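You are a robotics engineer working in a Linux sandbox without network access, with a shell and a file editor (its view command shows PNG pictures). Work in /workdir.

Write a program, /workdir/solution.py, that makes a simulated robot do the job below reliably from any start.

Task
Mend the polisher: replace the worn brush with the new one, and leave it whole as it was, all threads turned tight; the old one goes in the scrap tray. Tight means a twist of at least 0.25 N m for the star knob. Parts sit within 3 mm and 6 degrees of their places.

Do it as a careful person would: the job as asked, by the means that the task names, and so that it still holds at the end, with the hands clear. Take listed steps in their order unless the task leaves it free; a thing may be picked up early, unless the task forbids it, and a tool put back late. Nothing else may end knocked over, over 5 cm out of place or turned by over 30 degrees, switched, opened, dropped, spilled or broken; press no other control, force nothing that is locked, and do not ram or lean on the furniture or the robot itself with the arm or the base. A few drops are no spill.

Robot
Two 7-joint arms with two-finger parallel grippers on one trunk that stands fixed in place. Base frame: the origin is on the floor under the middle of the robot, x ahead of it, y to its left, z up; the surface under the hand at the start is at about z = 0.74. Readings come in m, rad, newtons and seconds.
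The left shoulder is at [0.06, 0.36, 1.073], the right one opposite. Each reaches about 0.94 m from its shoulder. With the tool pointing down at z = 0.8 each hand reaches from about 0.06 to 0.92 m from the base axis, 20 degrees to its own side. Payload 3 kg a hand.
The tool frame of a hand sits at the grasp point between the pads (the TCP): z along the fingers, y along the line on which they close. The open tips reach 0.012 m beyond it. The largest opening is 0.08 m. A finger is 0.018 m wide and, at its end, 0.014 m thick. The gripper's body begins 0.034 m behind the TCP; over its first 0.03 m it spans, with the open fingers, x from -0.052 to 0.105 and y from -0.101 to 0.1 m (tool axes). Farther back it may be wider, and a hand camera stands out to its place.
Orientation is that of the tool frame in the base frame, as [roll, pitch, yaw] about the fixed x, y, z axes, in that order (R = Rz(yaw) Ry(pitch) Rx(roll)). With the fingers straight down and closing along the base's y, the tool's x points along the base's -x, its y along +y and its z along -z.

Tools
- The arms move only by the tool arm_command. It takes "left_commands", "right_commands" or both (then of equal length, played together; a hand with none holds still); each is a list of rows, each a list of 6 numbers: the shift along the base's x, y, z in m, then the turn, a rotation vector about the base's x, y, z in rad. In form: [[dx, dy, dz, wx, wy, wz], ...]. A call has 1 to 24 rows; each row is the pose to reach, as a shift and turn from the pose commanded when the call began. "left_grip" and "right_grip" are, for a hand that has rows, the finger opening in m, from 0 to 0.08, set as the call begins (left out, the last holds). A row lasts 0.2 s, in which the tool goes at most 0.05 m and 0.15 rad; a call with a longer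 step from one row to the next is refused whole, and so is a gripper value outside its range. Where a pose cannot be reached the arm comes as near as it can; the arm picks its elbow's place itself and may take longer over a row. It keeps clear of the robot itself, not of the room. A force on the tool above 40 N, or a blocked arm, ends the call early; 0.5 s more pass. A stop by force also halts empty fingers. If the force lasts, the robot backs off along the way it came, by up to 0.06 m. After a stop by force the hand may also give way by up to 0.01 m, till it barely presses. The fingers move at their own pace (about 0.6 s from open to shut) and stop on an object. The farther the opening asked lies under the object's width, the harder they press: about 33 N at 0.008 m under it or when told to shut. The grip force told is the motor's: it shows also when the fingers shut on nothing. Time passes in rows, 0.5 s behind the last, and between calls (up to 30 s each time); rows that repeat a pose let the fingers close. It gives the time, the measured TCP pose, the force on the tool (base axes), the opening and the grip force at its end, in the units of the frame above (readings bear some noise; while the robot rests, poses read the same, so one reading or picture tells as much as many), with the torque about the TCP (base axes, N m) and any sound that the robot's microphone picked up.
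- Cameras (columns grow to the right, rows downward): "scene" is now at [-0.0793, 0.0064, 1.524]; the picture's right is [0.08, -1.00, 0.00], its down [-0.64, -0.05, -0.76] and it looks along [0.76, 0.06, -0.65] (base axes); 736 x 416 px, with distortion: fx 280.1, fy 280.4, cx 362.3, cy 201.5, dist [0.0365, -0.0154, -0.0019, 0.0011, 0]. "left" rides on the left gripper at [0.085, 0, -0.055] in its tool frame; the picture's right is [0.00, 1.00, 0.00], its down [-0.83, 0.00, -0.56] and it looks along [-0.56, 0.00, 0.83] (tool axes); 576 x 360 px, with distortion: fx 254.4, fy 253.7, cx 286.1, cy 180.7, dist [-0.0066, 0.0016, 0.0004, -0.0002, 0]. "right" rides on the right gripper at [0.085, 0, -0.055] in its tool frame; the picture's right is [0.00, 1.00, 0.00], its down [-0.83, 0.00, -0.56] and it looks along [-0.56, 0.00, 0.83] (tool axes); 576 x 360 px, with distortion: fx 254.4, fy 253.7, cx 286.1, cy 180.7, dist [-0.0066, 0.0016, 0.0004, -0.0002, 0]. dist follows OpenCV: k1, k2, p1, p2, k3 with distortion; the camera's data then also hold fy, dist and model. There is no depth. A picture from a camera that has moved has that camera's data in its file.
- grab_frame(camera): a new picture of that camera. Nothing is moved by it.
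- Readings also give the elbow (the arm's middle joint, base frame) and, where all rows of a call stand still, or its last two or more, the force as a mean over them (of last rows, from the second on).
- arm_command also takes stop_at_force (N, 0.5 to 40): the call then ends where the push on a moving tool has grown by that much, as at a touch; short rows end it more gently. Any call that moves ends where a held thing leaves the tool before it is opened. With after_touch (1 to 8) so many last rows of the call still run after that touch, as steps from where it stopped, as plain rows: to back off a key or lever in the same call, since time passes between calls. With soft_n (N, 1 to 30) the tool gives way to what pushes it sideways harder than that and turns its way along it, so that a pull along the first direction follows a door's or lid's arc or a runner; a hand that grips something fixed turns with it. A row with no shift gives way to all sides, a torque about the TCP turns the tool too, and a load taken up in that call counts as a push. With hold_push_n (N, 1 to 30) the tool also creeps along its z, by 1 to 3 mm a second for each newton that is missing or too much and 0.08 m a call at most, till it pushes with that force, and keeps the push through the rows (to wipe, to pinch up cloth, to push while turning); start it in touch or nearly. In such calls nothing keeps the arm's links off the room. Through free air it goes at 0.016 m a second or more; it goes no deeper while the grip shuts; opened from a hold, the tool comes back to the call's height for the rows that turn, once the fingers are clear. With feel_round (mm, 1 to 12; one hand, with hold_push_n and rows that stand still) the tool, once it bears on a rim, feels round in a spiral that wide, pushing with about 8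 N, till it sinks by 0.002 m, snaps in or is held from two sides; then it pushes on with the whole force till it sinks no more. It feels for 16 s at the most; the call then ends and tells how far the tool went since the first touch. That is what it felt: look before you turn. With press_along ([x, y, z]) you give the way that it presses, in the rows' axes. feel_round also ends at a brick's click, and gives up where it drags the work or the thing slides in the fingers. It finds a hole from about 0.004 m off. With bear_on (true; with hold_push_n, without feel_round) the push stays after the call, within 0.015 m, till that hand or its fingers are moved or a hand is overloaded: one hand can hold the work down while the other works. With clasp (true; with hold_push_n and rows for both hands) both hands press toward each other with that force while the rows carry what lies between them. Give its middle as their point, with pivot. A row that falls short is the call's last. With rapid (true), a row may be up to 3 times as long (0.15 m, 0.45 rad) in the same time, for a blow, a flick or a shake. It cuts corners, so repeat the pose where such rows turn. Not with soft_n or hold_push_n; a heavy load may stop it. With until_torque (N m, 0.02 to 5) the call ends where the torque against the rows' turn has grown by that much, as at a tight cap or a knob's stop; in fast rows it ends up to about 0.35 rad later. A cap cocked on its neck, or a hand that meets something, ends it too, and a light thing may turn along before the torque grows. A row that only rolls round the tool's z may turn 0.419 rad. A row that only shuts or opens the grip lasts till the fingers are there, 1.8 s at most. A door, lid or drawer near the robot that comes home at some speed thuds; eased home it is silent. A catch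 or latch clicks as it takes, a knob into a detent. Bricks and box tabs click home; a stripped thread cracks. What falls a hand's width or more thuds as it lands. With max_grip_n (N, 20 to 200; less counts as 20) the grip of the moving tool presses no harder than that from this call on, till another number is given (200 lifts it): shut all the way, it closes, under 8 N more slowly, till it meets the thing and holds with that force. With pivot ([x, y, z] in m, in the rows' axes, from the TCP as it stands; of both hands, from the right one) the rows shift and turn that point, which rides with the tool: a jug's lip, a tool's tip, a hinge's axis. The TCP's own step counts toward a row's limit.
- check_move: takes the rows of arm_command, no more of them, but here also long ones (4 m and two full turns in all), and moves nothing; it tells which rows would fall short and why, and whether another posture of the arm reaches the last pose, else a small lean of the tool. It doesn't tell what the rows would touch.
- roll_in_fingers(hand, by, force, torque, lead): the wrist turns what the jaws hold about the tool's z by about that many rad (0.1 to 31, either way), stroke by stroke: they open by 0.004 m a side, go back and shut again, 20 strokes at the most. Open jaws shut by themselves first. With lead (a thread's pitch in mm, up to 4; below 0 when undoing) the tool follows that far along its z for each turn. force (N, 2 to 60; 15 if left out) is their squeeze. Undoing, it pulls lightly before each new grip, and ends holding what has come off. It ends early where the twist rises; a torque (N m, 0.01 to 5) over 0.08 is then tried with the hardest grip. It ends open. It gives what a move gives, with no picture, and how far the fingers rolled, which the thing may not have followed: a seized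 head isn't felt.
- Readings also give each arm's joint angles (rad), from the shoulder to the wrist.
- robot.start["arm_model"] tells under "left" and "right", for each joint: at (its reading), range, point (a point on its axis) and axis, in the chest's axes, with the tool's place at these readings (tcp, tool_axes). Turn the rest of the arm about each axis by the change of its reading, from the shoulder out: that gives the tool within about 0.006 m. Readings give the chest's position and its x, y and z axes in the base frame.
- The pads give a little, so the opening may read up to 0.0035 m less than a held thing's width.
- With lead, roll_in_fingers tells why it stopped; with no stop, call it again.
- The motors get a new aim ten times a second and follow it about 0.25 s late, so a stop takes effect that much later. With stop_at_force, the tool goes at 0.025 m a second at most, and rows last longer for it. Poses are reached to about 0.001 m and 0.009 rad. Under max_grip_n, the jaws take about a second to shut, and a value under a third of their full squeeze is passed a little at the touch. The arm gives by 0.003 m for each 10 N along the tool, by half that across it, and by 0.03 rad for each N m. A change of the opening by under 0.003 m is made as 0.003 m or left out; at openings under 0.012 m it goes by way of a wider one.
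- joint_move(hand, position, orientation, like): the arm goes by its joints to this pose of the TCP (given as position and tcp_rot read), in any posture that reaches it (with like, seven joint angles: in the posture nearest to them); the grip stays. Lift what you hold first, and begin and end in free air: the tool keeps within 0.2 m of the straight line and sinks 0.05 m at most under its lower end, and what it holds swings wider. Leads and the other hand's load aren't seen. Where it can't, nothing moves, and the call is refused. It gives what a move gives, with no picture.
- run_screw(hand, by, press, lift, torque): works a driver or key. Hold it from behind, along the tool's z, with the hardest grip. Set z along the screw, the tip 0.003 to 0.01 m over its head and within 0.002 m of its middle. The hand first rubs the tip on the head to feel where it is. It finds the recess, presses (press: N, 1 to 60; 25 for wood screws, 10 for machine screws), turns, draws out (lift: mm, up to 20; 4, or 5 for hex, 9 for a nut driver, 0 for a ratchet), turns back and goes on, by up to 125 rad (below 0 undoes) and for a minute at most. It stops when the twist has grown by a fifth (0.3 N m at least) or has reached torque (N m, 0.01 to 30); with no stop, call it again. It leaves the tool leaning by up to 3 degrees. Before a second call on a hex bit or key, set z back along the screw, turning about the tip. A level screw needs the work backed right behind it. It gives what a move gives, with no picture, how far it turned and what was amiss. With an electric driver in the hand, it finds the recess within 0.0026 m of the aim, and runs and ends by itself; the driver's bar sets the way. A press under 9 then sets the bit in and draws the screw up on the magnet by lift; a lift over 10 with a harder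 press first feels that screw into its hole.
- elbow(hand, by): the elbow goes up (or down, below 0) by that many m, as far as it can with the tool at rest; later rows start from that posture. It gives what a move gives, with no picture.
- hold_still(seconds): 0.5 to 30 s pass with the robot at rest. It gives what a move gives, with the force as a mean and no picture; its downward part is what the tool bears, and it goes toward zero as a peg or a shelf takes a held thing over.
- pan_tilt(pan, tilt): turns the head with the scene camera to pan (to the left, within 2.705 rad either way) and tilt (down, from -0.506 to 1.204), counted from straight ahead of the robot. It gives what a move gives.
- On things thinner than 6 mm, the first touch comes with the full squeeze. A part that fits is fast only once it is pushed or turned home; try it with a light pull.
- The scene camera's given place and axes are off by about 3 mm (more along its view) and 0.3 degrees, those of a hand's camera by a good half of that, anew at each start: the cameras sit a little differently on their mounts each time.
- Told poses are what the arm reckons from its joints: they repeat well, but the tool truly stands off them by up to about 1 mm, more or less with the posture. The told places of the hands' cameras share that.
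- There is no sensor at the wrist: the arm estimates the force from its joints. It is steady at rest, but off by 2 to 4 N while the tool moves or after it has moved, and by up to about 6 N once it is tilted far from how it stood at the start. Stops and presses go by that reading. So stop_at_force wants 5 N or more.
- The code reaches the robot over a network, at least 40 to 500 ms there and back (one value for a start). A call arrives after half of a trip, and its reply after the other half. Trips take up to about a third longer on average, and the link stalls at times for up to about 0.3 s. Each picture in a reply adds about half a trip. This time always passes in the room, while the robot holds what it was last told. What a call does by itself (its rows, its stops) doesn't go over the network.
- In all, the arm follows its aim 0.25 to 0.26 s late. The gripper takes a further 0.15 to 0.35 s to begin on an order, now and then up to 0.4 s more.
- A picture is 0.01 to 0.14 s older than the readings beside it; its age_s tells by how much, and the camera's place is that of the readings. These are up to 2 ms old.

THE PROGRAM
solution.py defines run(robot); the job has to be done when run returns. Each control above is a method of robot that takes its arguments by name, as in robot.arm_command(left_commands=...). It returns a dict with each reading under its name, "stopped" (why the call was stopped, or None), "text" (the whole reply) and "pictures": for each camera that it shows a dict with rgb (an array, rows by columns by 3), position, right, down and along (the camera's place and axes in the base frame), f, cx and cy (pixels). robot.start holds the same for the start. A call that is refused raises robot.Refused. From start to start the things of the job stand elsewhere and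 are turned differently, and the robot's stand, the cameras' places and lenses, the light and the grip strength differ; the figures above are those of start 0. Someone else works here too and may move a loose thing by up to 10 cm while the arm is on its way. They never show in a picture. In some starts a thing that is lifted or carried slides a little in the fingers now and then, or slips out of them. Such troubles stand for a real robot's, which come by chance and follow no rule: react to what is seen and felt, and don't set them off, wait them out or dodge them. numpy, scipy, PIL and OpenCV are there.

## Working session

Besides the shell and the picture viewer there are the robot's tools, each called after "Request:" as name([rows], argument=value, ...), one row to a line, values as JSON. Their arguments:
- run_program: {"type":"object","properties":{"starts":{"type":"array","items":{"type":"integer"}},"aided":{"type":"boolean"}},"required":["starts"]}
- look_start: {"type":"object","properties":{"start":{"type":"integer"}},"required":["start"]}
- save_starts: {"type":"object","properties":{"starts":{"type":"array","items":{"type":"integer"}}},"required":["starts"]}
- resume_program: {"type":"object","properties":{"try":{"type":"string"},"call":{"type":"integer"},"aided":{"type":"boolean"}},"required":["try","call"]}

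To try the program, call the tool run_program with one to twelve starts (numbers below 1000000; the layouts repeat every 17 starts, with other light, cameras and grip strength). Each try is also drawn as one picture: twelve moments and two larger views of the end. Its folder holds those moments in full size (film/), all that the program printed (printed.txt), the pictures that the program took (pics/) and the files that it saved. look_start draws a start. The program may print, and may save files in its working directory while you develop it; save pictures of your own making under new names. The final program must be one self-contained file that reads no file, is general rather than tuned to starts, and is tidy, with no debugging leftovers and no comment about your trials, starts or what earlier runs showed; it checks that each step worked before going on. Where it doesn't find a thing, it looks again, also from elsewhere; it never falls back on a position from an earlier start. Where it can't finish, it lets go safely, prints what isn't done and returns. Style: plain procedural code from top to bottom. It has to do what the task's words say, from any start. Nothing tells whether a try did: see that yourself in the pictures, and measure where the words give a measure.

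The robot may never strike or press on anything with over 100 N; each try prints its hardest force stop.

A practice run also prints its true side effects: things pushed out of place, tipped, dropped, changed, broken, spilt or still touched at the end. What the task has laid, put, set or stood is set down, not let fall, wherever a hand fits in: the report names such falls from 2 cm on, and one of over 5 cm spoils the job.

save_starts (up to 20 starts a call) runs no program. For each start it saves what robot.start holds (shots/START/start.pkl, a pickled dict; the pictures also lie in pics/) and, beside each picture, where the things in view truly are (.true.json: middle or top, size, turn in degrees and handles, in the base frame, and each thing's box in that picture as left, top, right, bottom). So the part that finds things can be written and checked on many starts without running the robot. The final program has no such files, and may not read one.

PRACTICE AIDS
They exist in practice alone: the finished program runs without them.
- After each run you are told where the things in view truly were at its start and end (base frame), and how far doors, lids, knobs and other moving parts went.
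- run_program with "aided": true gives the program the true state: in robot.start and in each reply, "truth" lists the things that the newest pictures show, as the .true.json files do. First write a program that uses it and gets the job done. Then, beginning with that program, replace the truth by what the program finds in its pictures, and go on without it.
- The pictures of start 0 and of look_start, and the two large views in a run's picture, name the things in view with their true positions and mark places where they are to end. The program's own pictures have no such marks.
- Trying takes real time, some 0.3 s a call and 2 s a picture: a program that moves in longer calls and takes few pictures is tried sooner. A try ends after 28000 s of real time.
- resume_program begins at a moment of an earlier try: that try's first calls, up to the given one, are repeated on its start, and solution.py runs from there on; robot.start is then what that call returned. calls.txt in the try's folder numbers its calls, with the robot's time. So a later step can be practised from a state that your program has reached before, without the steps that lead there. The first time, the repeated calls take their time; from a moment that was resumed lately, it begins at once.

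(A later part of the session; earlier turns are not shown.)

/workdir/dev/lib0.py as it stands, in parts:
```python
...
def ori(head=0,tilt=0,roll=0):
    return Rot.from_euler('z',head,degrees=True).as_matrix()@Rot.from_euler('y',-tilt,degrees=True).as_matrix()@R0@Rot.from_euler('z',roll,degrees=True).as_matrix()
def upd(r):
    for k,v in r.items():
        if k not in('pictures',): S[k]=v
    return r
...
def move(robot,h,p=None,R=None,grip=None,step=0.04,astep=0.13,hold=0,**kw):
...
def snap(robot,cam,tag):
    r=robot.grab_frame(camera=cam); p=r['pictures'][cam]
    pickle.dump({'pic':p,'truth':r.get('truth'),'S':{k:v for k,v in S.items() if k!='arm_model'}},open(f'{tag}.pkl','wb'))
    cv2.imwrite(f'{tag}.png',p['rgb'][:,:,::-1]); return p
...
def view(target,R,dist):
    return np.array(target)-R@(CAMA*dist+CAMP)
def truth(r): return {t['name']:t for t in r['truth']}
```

```bash
cd /workdir; ls -R runs/002_start0; cat runs/002_start0/calls.txt; head -c 3000 runs/002_start0/printed.txt; cd runs/002_start0; python3 -c "
import cv2,glob,os
for f in glob.glob('**/*.png',recursive=True):
    if os.path.basename(f)[:-4] in ('leaf','brush1','brush2','pol1','pol2','sc1'):
        cv2.imwrite('/workdir/tmp/'+os.path.basename(f),cv2.resize(cv2.imread(f),None,fx=2.5,fy=2.5,interpolation=cv2.INTER_CUBIC))
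"
```

```text
runs/002_start0:
brush1.pkl
brush1.png
brush2.pkl
brush2.png
calls.txt
film
film.png
leaf.pkl
leaf.png
pics
pol1.pkl
pol1.png
pol2.pkl
pol2.png
printed.txt
sc1.pkl
sc1.png
solution.py

runs/002_start0/film:
00_0s.png
01_0s.png
02_5s.png
03_5s.png
04_11s.png
05_11s.png
06_15s.png
07_15s.png
08_23s.png
09_23s.png
10_23s.png
11_23s.png

runs/002_start0/pics:
000_left.json
000_left.png
000_right.json
000_right.png
000_scene.json
000_scene.png
002_left.json
002_left.png
004_left.json
004_left.png
007_left.json
007_left.png
011_right.json
011_right.png
012_scene.json
012_scene.png
015_right.json
015_right.png
1 2.5 s arm_command
2 2.9 s grab_frame
3 4.9 s arm_command
4 5.2 s grab_frame
5 7.5 s arm_command
6 7.9 s grab_frame
7 11.0 s arm_command
8 14.2 s arm_command
9 14.6 s grab_frame
10 15.2 s grab_frame
11 17.8 s arm_command
12 19.3 s arm_command
13 19.6 s grab_frame
14 22.7 s arm_command
[{'name': 'upright shoe polisher', 'centre': [0.716, -0.001, 0.851], 'size': [0.15, 0.14, 0.223], 'yaw': -71.0, 'tilt': 0, 'foot_top_z': [0.74, 0.963]}, {'name': 'new brush', 'centre': [0.731, 0.28, 0.763], 'size': [0.088, 0.088, 0.046], 'yaw': 139.0, 'tilt': 0, 'foot_top_z': [0.74, 0.786]}, {'name': 'wool buff', 'centre': [0.716, -0.001, 0.909], 'size': [0.088, 0.088, 0.046], 'yaw': -71.0, 'tilt': 0, 'foot_top_z': [0.886, 0.932]}, {'name': 'brass collar', 'centre': [0.716, -0.001, 0.941], 'size': [0.028, 0.027, 0.018], 'yaw': -71.0, 'tilt': 0, 'foot_top_z': [0.932, 0.95]}, {'name': 'star knob', 'centre': [0.716, -0.001, 0.961], 'size': [0.04, 0.04, 0.023], 'yaw': -71.0, 'tilt': 0, 'foot_top_z': [0.95, 0.973]}, {'name': 'worn brush', 'centre': [0.716, -0.001, 0.863], 'size': [0.088, 0.088, 0.046], 'yaw': -71.0, 'tilt': 0, 'foot_top_z': [0.84, 0.886]}, {'name': 'shine scrap',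 'top': [0.838, -0.29, 0.744], 'size': [0.134, 0.134], 'yaw': -67.0}]
--- leaf
t: 2.5
left_position: [0.7702, 0.3604, 0.9915]
left_tcp_rot: [-3.14, 0.609, -3.142]
left_force: [-0.5, 0.4, 0.4]
left_moment: [0.02, -0.09, 0.07]
left_opening: 0.08
left_grasp_force: 0.1
left_joint angles: [-0.037, 0.389, 0.035, 1.997, -0.04, 0.147, 0.028]
left_elbow: [0.256, 0.3639, 1.334]
right_position: [0.5059, -0.2521, 1.1409]
right_tcp_rot: [3.14, -0.003, 3.136]
right_force: [-0.4, 2.2, 0.3]
right_moment: [-0.25, -0.07, 0.04]
right_opening: 0.08
right_grasp_force: 0.3
right_joint angles: [0.113, -0.314, 0.11, 2.224, 0.038, 1.234, 0.211]
right_elbow: [0.04, -0.3531, 1.3991]
left joints allow a turn about the tool's z of: [4.363, -2.793]
chest position: [0.0003, 0.0003, 1.0729]
chest axes: [[1.0, -0.0001, -0.0002], [0.0001, 1.0, -0.0001], [0.0002, 0.0001, 1.0]]
head pan, tilt: [0.075, 0.702]
dict_keys(['stopped', 'text', 't', 'left_position', 'left_tcp_rot', 'left_force', 'left_moment', 'left_opening', 'left_grasp_force', 'left_joint angles', 'left_elbow', 'right_position', 'right_tcp_rot', 'right_force', 'right_moment', 'right_opening', 'right_grasp_force', 'right_joint angles', 'right_elbow', "left joints allow a turn about the tool's z of", 'chest position', 'chest axes', 'head pan, tilt', 'truth', 'pictures']) dict_keys([])
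--- b
t: 4.9
left_position: [0.7065, 0.2793, 0.8466]
left_tcp_rot: [3.137, 0.178, 3.141]
left_force: [0.5, 0.2, 0.5]
left_moment: [0.06, 0.04, -0.11]
left_opening: 0.08
left_grasp_force: 0.1
left_joint angles: [0.122, 0.557, 0.003, 1.958, -0.066, 0.452, 0.183]
left_elbow: [0.295, 0.331, 1.2981]
right_position: [0.5055, -0.2521, 1.1412]
right_tcp_rot: [-3.141, -0.002, 3.136]
right_force: [-1.5, 0.2, 0.0]
right_moment: [0.02, -0.1, -0.05]
right_opening: 0.08
right_grasp_force: 0.0
right_joint angles: [0.113, -0.314, 0.11, 2.224, 0.037, 1.234, 0.211]
right_elbow: [0.0391, -0.353, 1.399]
left joints allow a turn about the tool's z of: [4.363, -2.618]
chest position: [-0.0001, 0.0002, 1.0729]
chest axes: [[1.0, 0.0, 0.0002], [0.0, 1.0, 0.0], [-0.0002, 0.0, 1.0]]
head pan, tilt
```

View /workdir/tmp/leaf.png

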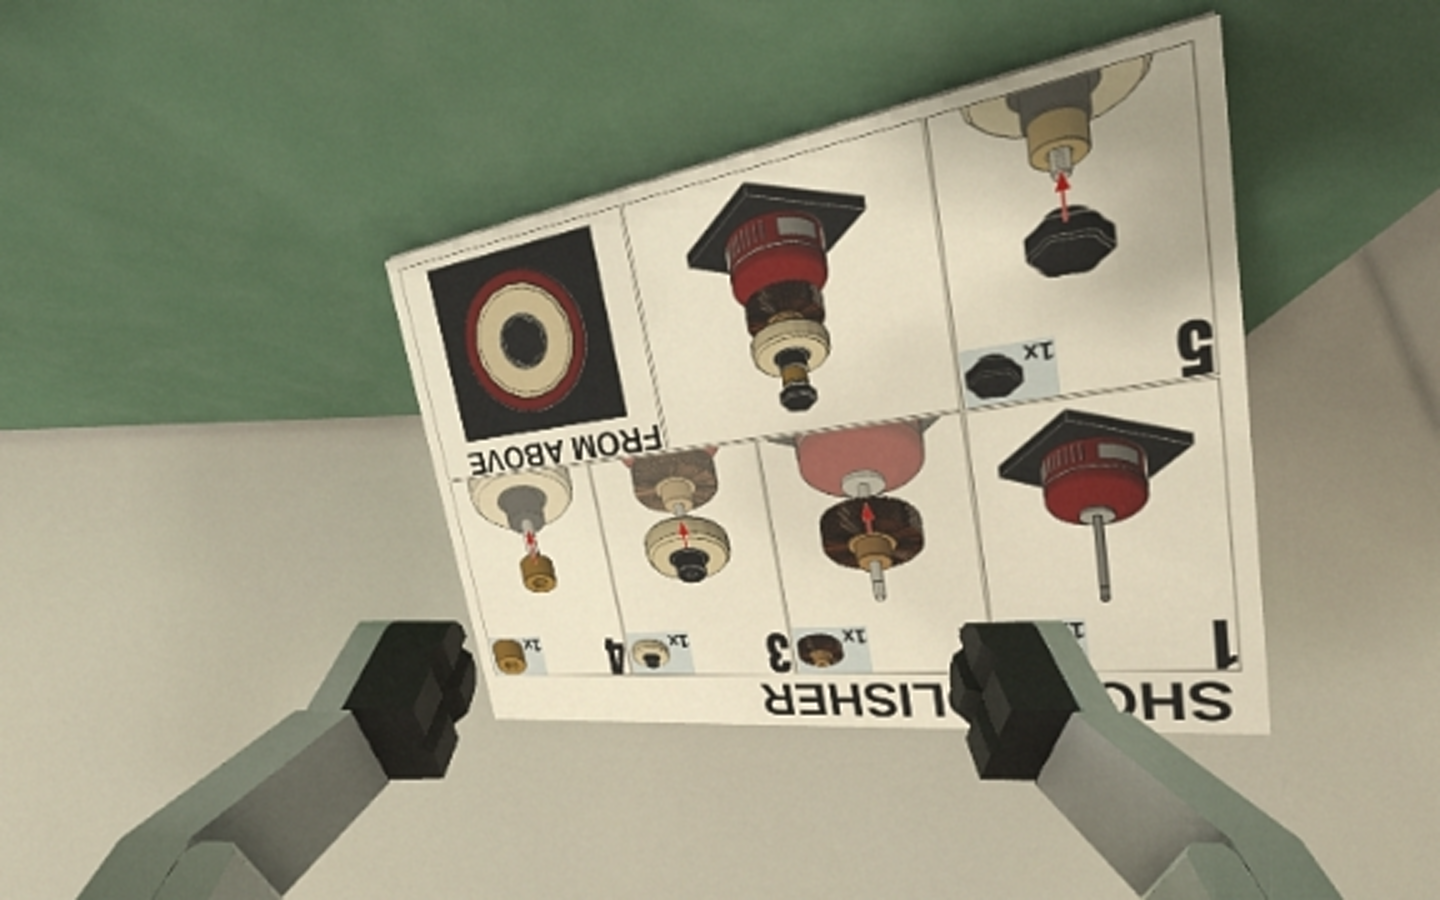

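View /workdir/tmp/pol1.png

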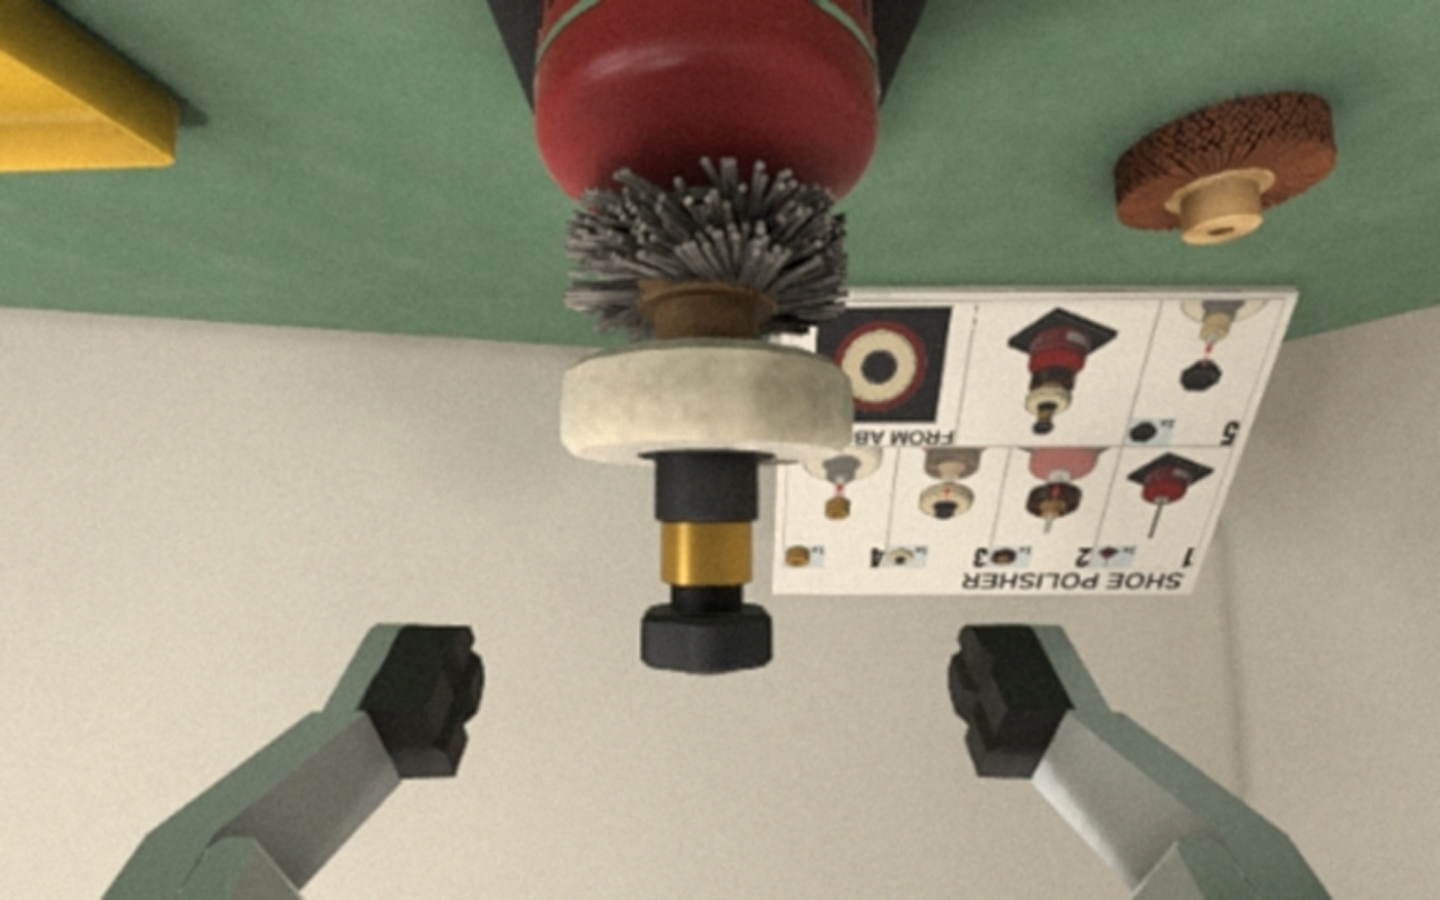

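View /workdir/tmp/brush1.png

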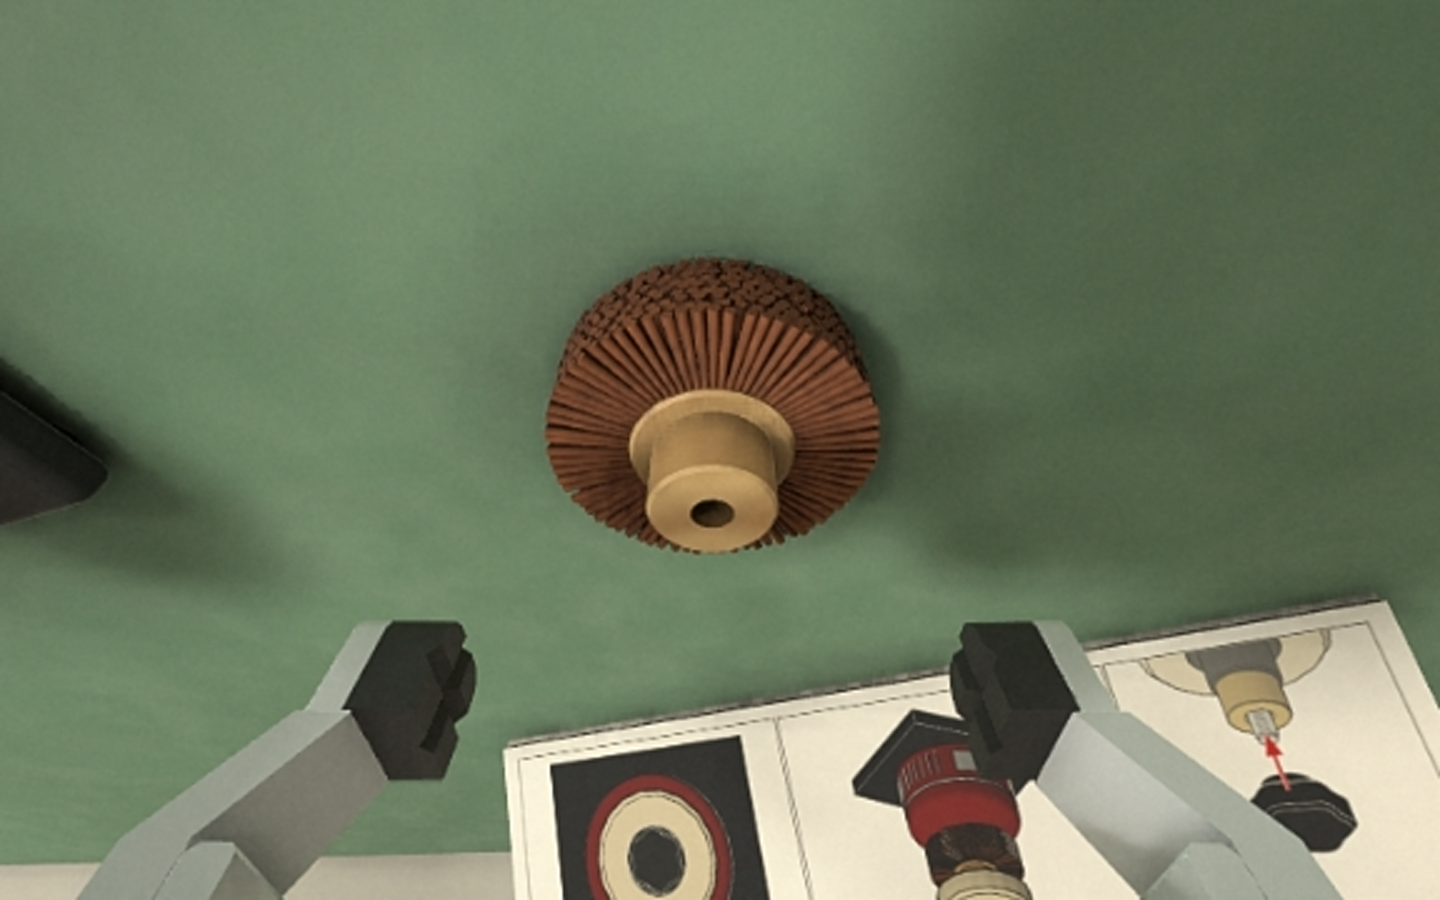

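View /workdir/tmp/pol2.png

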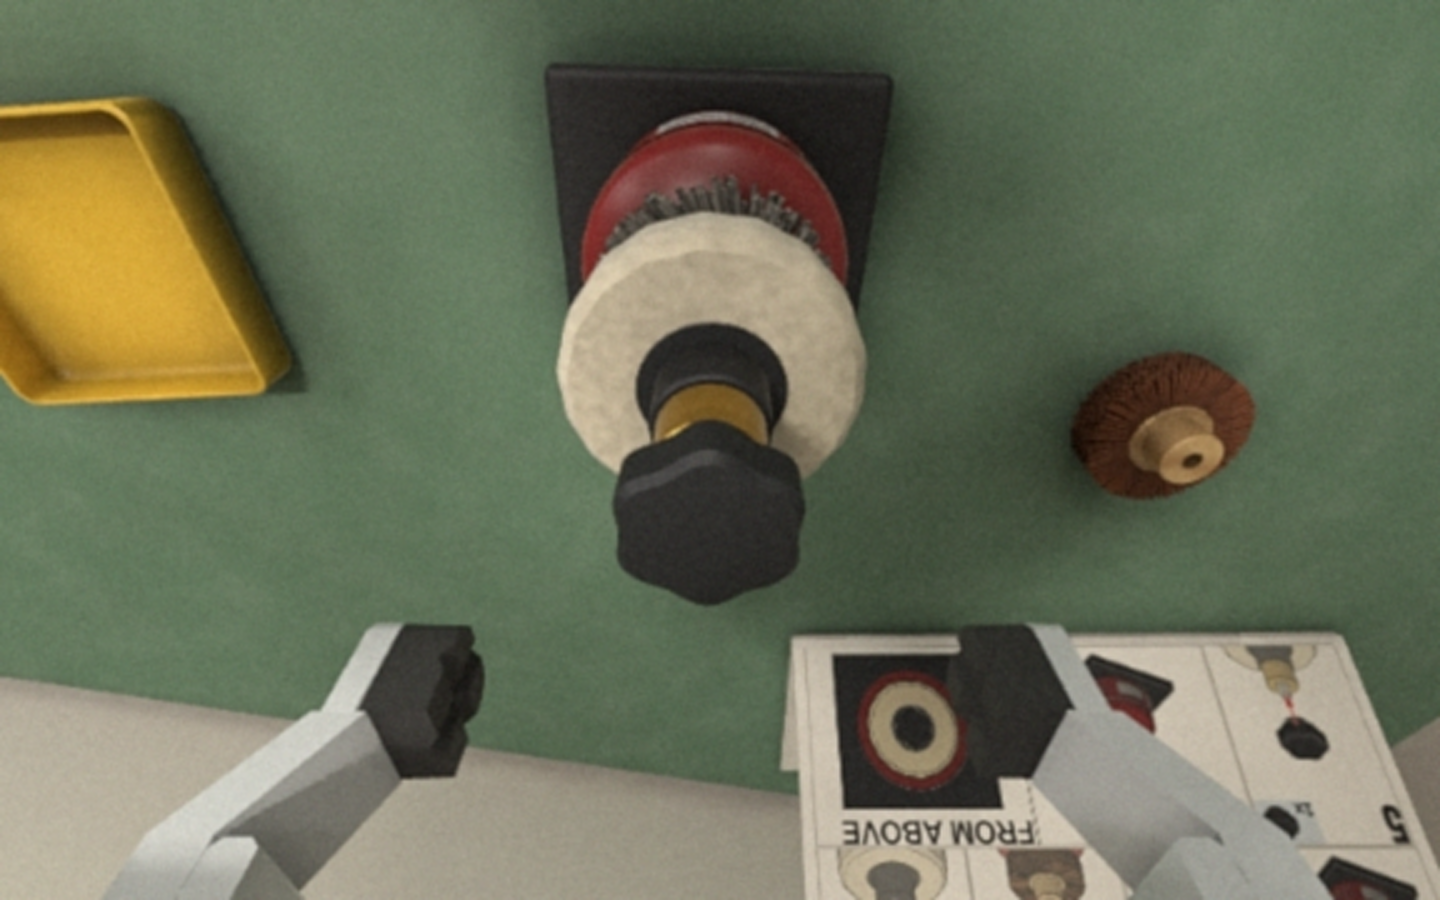

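View /workdir/tmp/sc1.png

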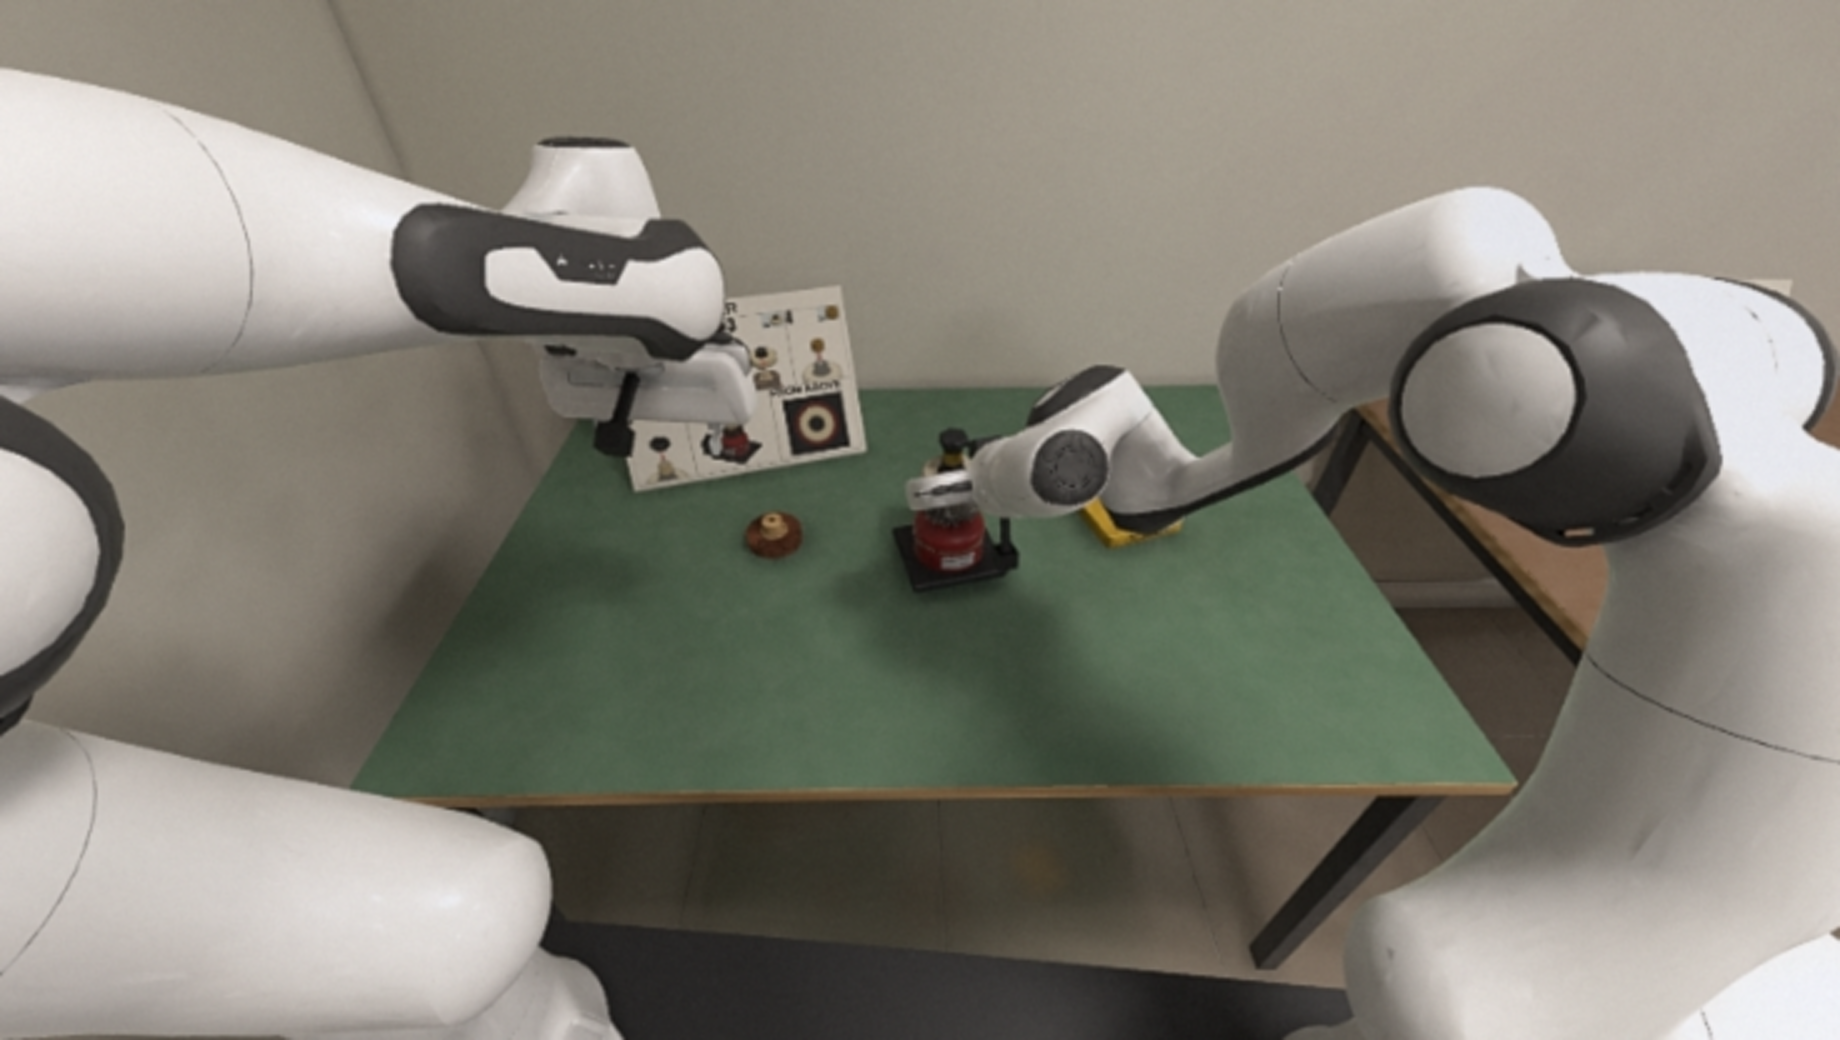

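View /workdir/runs/002_start0/film.png

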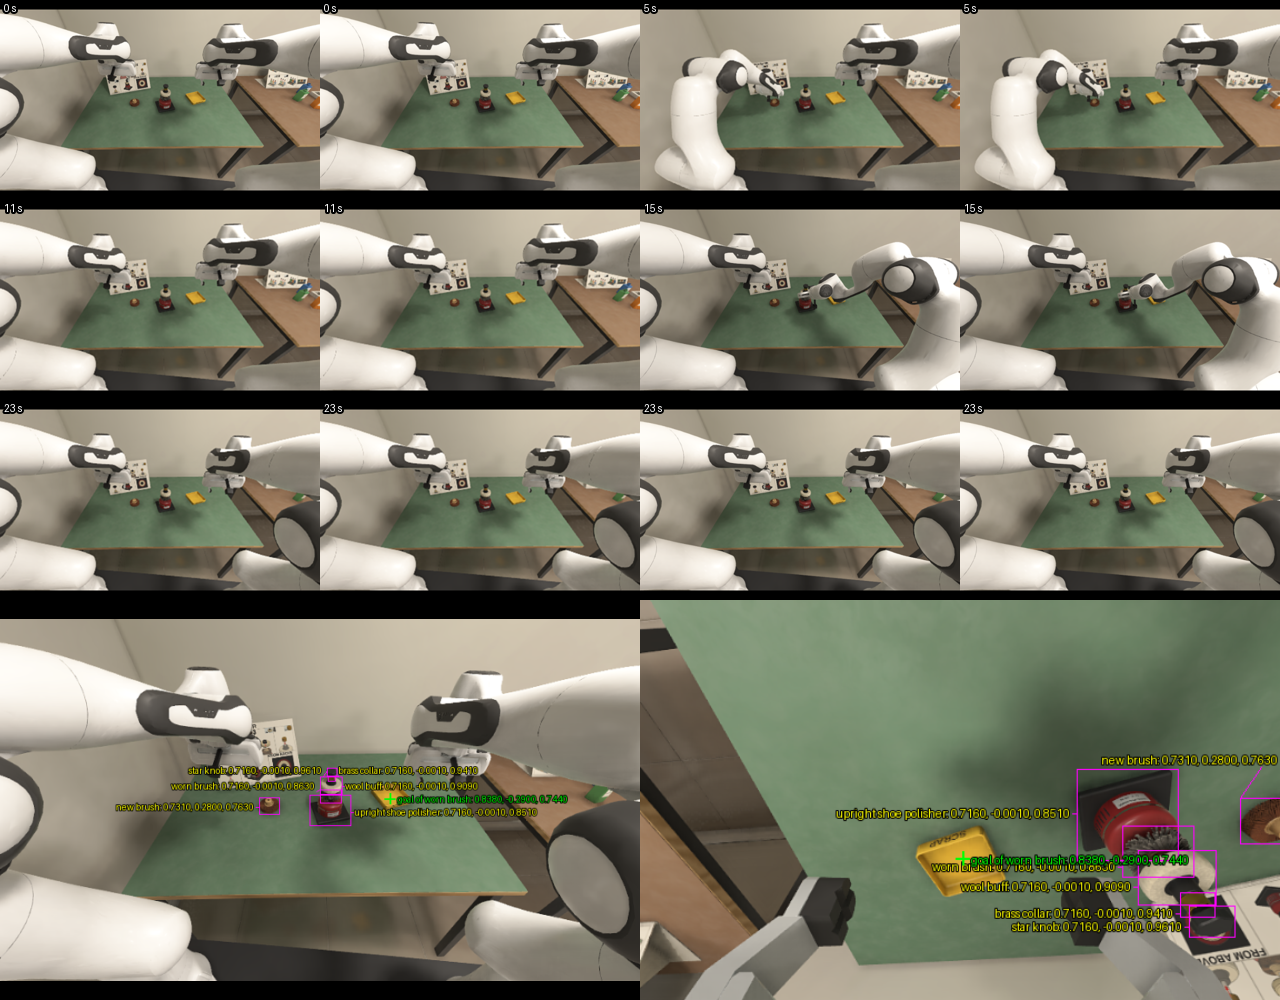

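```bash
cd /workdir; cat >> dev/lib0.py <<'E'
def brief(tag,r,h):
    extra=[l for l in r['text'].split('\n') if not l.startswith(('left_','right_','chest','head','t:','left joints','right joints'))]
    print(tag,'t',r['t'],r[h+'_position'],r[h+'_tcp_rot'],'F',r[h+'_force'],'M',r[h+'_moment'],'op',r[h+'_opening'],r[h+'_grasp_force'],'q',r[h+'_joint angles'],'| stop',r['stopped'],extra)
def tr(robot,cam,names=None):
    r=robot.grab_frame(camera=cam)
    for t in r.get('truth',[]):
        if names is None or t['name'] in names: print('   truth',t['name'],t.get('centre'),t.get('yaw'),t.get('tilt'),t.get('foot_top_z'))
E
cat > dev/e2.py <<'E'
def run(robot):
    upd(robot.start)
    T=truth(robot.start)
    c=np.array(T['upright shoe polisher']['centre'])
    R=ori(0,0); r=move(robot,'left',[0.5,0.17,1.0],R)
    R=ori(90,56); r=move(robot,'right',view([0.5,0.17,1.04],R,0.33),R); brief('a',r,'right')
    snap(robot,'right','hand1')
    r=move(robot,'left',[0.5,0.05,1.0],ori(0,0,90),grip=0.03)
    snap(robot,'right','hand2')
    r=move(robot,'left',[0.5,0.05,1.0],ori(0,0,45),grip=0.03)
    snap(robot,'right','hand3')
    r=move(robot,'left',[0.5,0.35,1.1],ori(0,0,0),grip=0.08)
    R=ori(20,0); r=move(robot,'right',[c[0]-0.15,c[1]-0.1,1.05],R)
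    r=move(robot,'right',[c[0],c[1],1.01],R,grip=0.06)
    r=move(robot,'right',[c[0],c[1],0.967],R,step=0.02,hold=1); brief('at',r,'right')
    snap(robot,'right','k0')
    for i in range(4):
        r=upd(robot.roll_in_fingers(hand='right',by=-6.28,lead=-1.5)); brief('roll',r,'right'); print(r.keys())
        tr(robot,'right',['star knob','upright shoe polisher'])
        if r['right_grasp_force']>5: break
    snap(robot,'right','k1')
E
cat dev/lib0.py dev/e2.py > solution.py
```

```text
(no output)
```

Request:
run_program(starts=[0], aided=true)

```text
start 0: the program ran to its end; ended at 159 s after 21 calls; force stops 0; side effects: none; picture: runs/003_start0/film.png
truly, at the start (base frame, m): upright shoe polisher middle [0.716, -0.001, 0.851], turned -71.0 degrees; new brush middle [0.731, 0.28, 0.763], turned 139.0 degrees; wool buff middle [0.716, -0.001, 0.909], turned -71.0 degrees; brass collar middle [0.716, -0.001, 0.941], turned -71.0 degrees; star knob middle [0.716, -0.001, 0.961], turned -71.0 degrees; worn brush middle [0.716, -0.001, 0.863], turned -71.0 degrees; shine scrap top [0.838, -0.29, 0.744], turned -67.0 degrees
truly, at the end (base frame, m): upright shoe polisher middle [0.716, -0.001, 0.851], turned -71.0 degrees; new brush middle [0.731, 0.28, 0.763], turned 139.0 degrees; wool buff middle [0.716, -0.001, 0.909], turned -71.0 degrees; brass collar middle [0.716, -0.001, 0.941], turned -71.0 degrees; star knob middle [0.716, -0.001, 0.967], turned -73.0 degrees; worn brush middle [0.716, -0.001, 0.863], turned -71.0 degrees; shine scrap top [0.838, -0.29, 0.744], turned -67.0 degrees; scrap tray middle [0.838, -0.29, 0.755], turned -67.0 degrees
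ruth star knob [0.716, -0.001, 0.963] -71.0 0 [0.951, 0.974]
roll t 86.9 [0.7166, -0.0022, 0.9703] [3.136, 0.002, 0.34] F [0.6, 0.7, 0.4] M [-0.03, -0.01, -0.01] op 0.0605 0.1 q [0.155, 0.812, 0.529, 1.213, -0.405, 1.222, -2.798] | stop None ['fingers rolled: -6.283', 'strokes: 3']
dict_keys(['stopped', 'text', 't', 'left_position', 'left_tcp_rot', 'left_force', 'left_mean force', 'left_moment', 'left_opening', 'left_grasp_force', 'left_joint angles', 'left_elbow', 'right_position', 'right_tcp_rot', 'right_force', 'right_mean force', 'right_moment', 'right_opening', 'right_grasp_force', 'right_joint angles', 'right_elbow', 'chest position', 'chest axes', 'head pan, tilt', 'fingers rolled', 'strokes', 'truth', 'pictures'])
   truth upright shoe polisher [0.716, -0.001, 0.851] -71.0 0 [0.74, 0.963]
   truth star knob [0.716, -0.001, 0.964] -72.0 0 [0.953, 0.976]
roll t 122.1 [0.7163, -0.0026, 0.9713] [-3.136, -0.004, 0.339] F [-0.5, 1.1, 0.9] M [-0.21, -0.04, 0.05] op 0.0606 0.1 q [0.136, 0.808, 0.55, 1.229, -0.41, 1.21, -2.793] | stop None ['fingers rolled: -6.283', 'strokes: 3']
dict_keys(['stopped', 'text', 't', 'left_position', 'left_tcp_rot', 'left_force', 'left_mean force', 'left_moment', 'left_opening', 'left_grasp_force', 'left_joint angles', 'left_elbow', 'right_position', 'right_tcp_rot', 'right_force', 'right_mean force', 'right_moment', 'right_opening', 'right_grasp_force', 'right_joint angles', 'right_elbow', 'chest position', 'chest axes', 'head pan, tilt', 'fingers rolled', 'strokes', 'truth', 'pictures'])
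   truth upright shoe polisher [0.716, -0.001, 0.851] -71.0 0 [0.74, 0.963]
   truth star knob [0.716, -0.001, 0.966] -73.0 0 [0.954, 0.977]
roll t 157.4 [0.7165, -0.0024, 0.9727] [-3.126, -0.003, 0.336] F [-1.5, 0.7, 0.7] M [0.03, -0.19, -0.07] op 0.0606 0.1 q [0.126, 0.81, 0.564, 1.225, -0.41, 1.213, -2.793] | stop None ['fingers rolled: -6.283', 'strokes: 3']
dict_keys(['stopped', 'text', 't', 'left_position', 'left_tcp_rot', 'left_force', 'left_mean force', 'left_moment', 'left_opening', 'left_grasp_force', 'left_joint angles', 'left_elbow', 'right_position', 'right_tcp_rot', 'right_force', 'right_mean force', 'right_moment', 'right_opening', 'right_grasp_force', 'right_joint angles', 'right_elbow', 'chest position', 'chest axes', 'head pan, tilt', 'fingers rolled', 'strokes', 'truth', 'pictures'])
   truth upright shoe polisher [0.716, -0.001, 0.851] -71.0 0 [0.74, 0.963]
   truth star knob [0.716, -0.001, 0.967] -73.0 0 [0.956, 0.979]
```

```bash
cd /workdir; cat > tmp/v.py <<'E'
import cv2,sys,numpy as np
# v.py out scale cols files...
out,s,cols=sys.argv[1],float(sys.argv[2]),int(sys.argv[3])
ims=[]
for f in sys.argv[4:]:
    crop=None
    if ':' in f: f,c=f.split(':'); crop=[int(x) for x in c.split(',')]
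    i=cv2.imread(f)
    if crop: i=i[crop[1]:crop[3],crop[0]:crop[2]]
    i=cv2.resize(i,None,fx=s,fy=s,interpolation=cv2.INTER_CUBIC if s>1 else cv2.INTER_AREA)
    cv2.putText(i,f.split('/')[-1][:-4],(4,14),0,0.5,(0,0,255),1); ims.append(i)
H=max(i.shape[0] for i in ims);W=max(i.shape[1] for i in ims)
ims=[cv2.copyMakeBorder(i,0,H-i.shape[0],0,W-i.shape[1],0) for i in ims]
while len(ims)%cols: ims.append(np.zeros_like(ims[0]))
cv2.imwrite(out,np.vstack([np.hstack(ims[r:r+cols]) for r in range(0,len(ims),cols)]))
E
cd runs/003_start0; cut -c1-330 printed.txt | head -4; python3 ../../tmp/v.py ../../tmp/a.png 2 2 hand1.png:140,20,440,340 hand2.png:140,20,440,340 hand3.png:140,20,440,340 k0.png:140,40,440,360
```

```text
a t 5.4 [0.5006, -0.0676, 1.0801] [3.14, 0.979, -1.569] F [0.4, -1.7, -2.0] M [0.27, 0.06, 0.06] op 0.08 0.0 q [0.74, -0.161, -0.351, 2.384, 1.21, 0.904, -1.997] | stop None []
at t 22.8 [0.7171, -0.0005, 0.9666] [-3.141, 0.0, -2.796] F [-1.6, -1.6, 0.0] M [0.25, -0.03, 0.11] op 0.06 0.1 q [0.541, 0.747, -0.059, 1.23, 0.044, 1.166, 0.134] | stop None []
roll t 51.3 [0.7166, -0.0024, 0.9688] [-3.137, 0.003, 0.347] F [-0.6, 1.3, -1.0] M [-0.11, -0.15, 0.03] op 0.0605 0.0 q [0.168, 0.805, 0.503, 1.218, -0.374, 1.211, -2.819] | stop None ['fingers rolled: -6.283', 'strokes: 3']
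dict_keys(['stopped', 'text', 't', 'left_position', 'left_tcp_rot', 'left_force', 'left_mean force', 'left_moment', 'left_opening', 'left_grasp_force', 'left_joint angles', 'left_elbow', 'right_position', 'right_tcp_rot', 'right_force', 'right_mean force', 'right_moment', 'right_opening', 'right_grasp_force', 'right_joint angles
```

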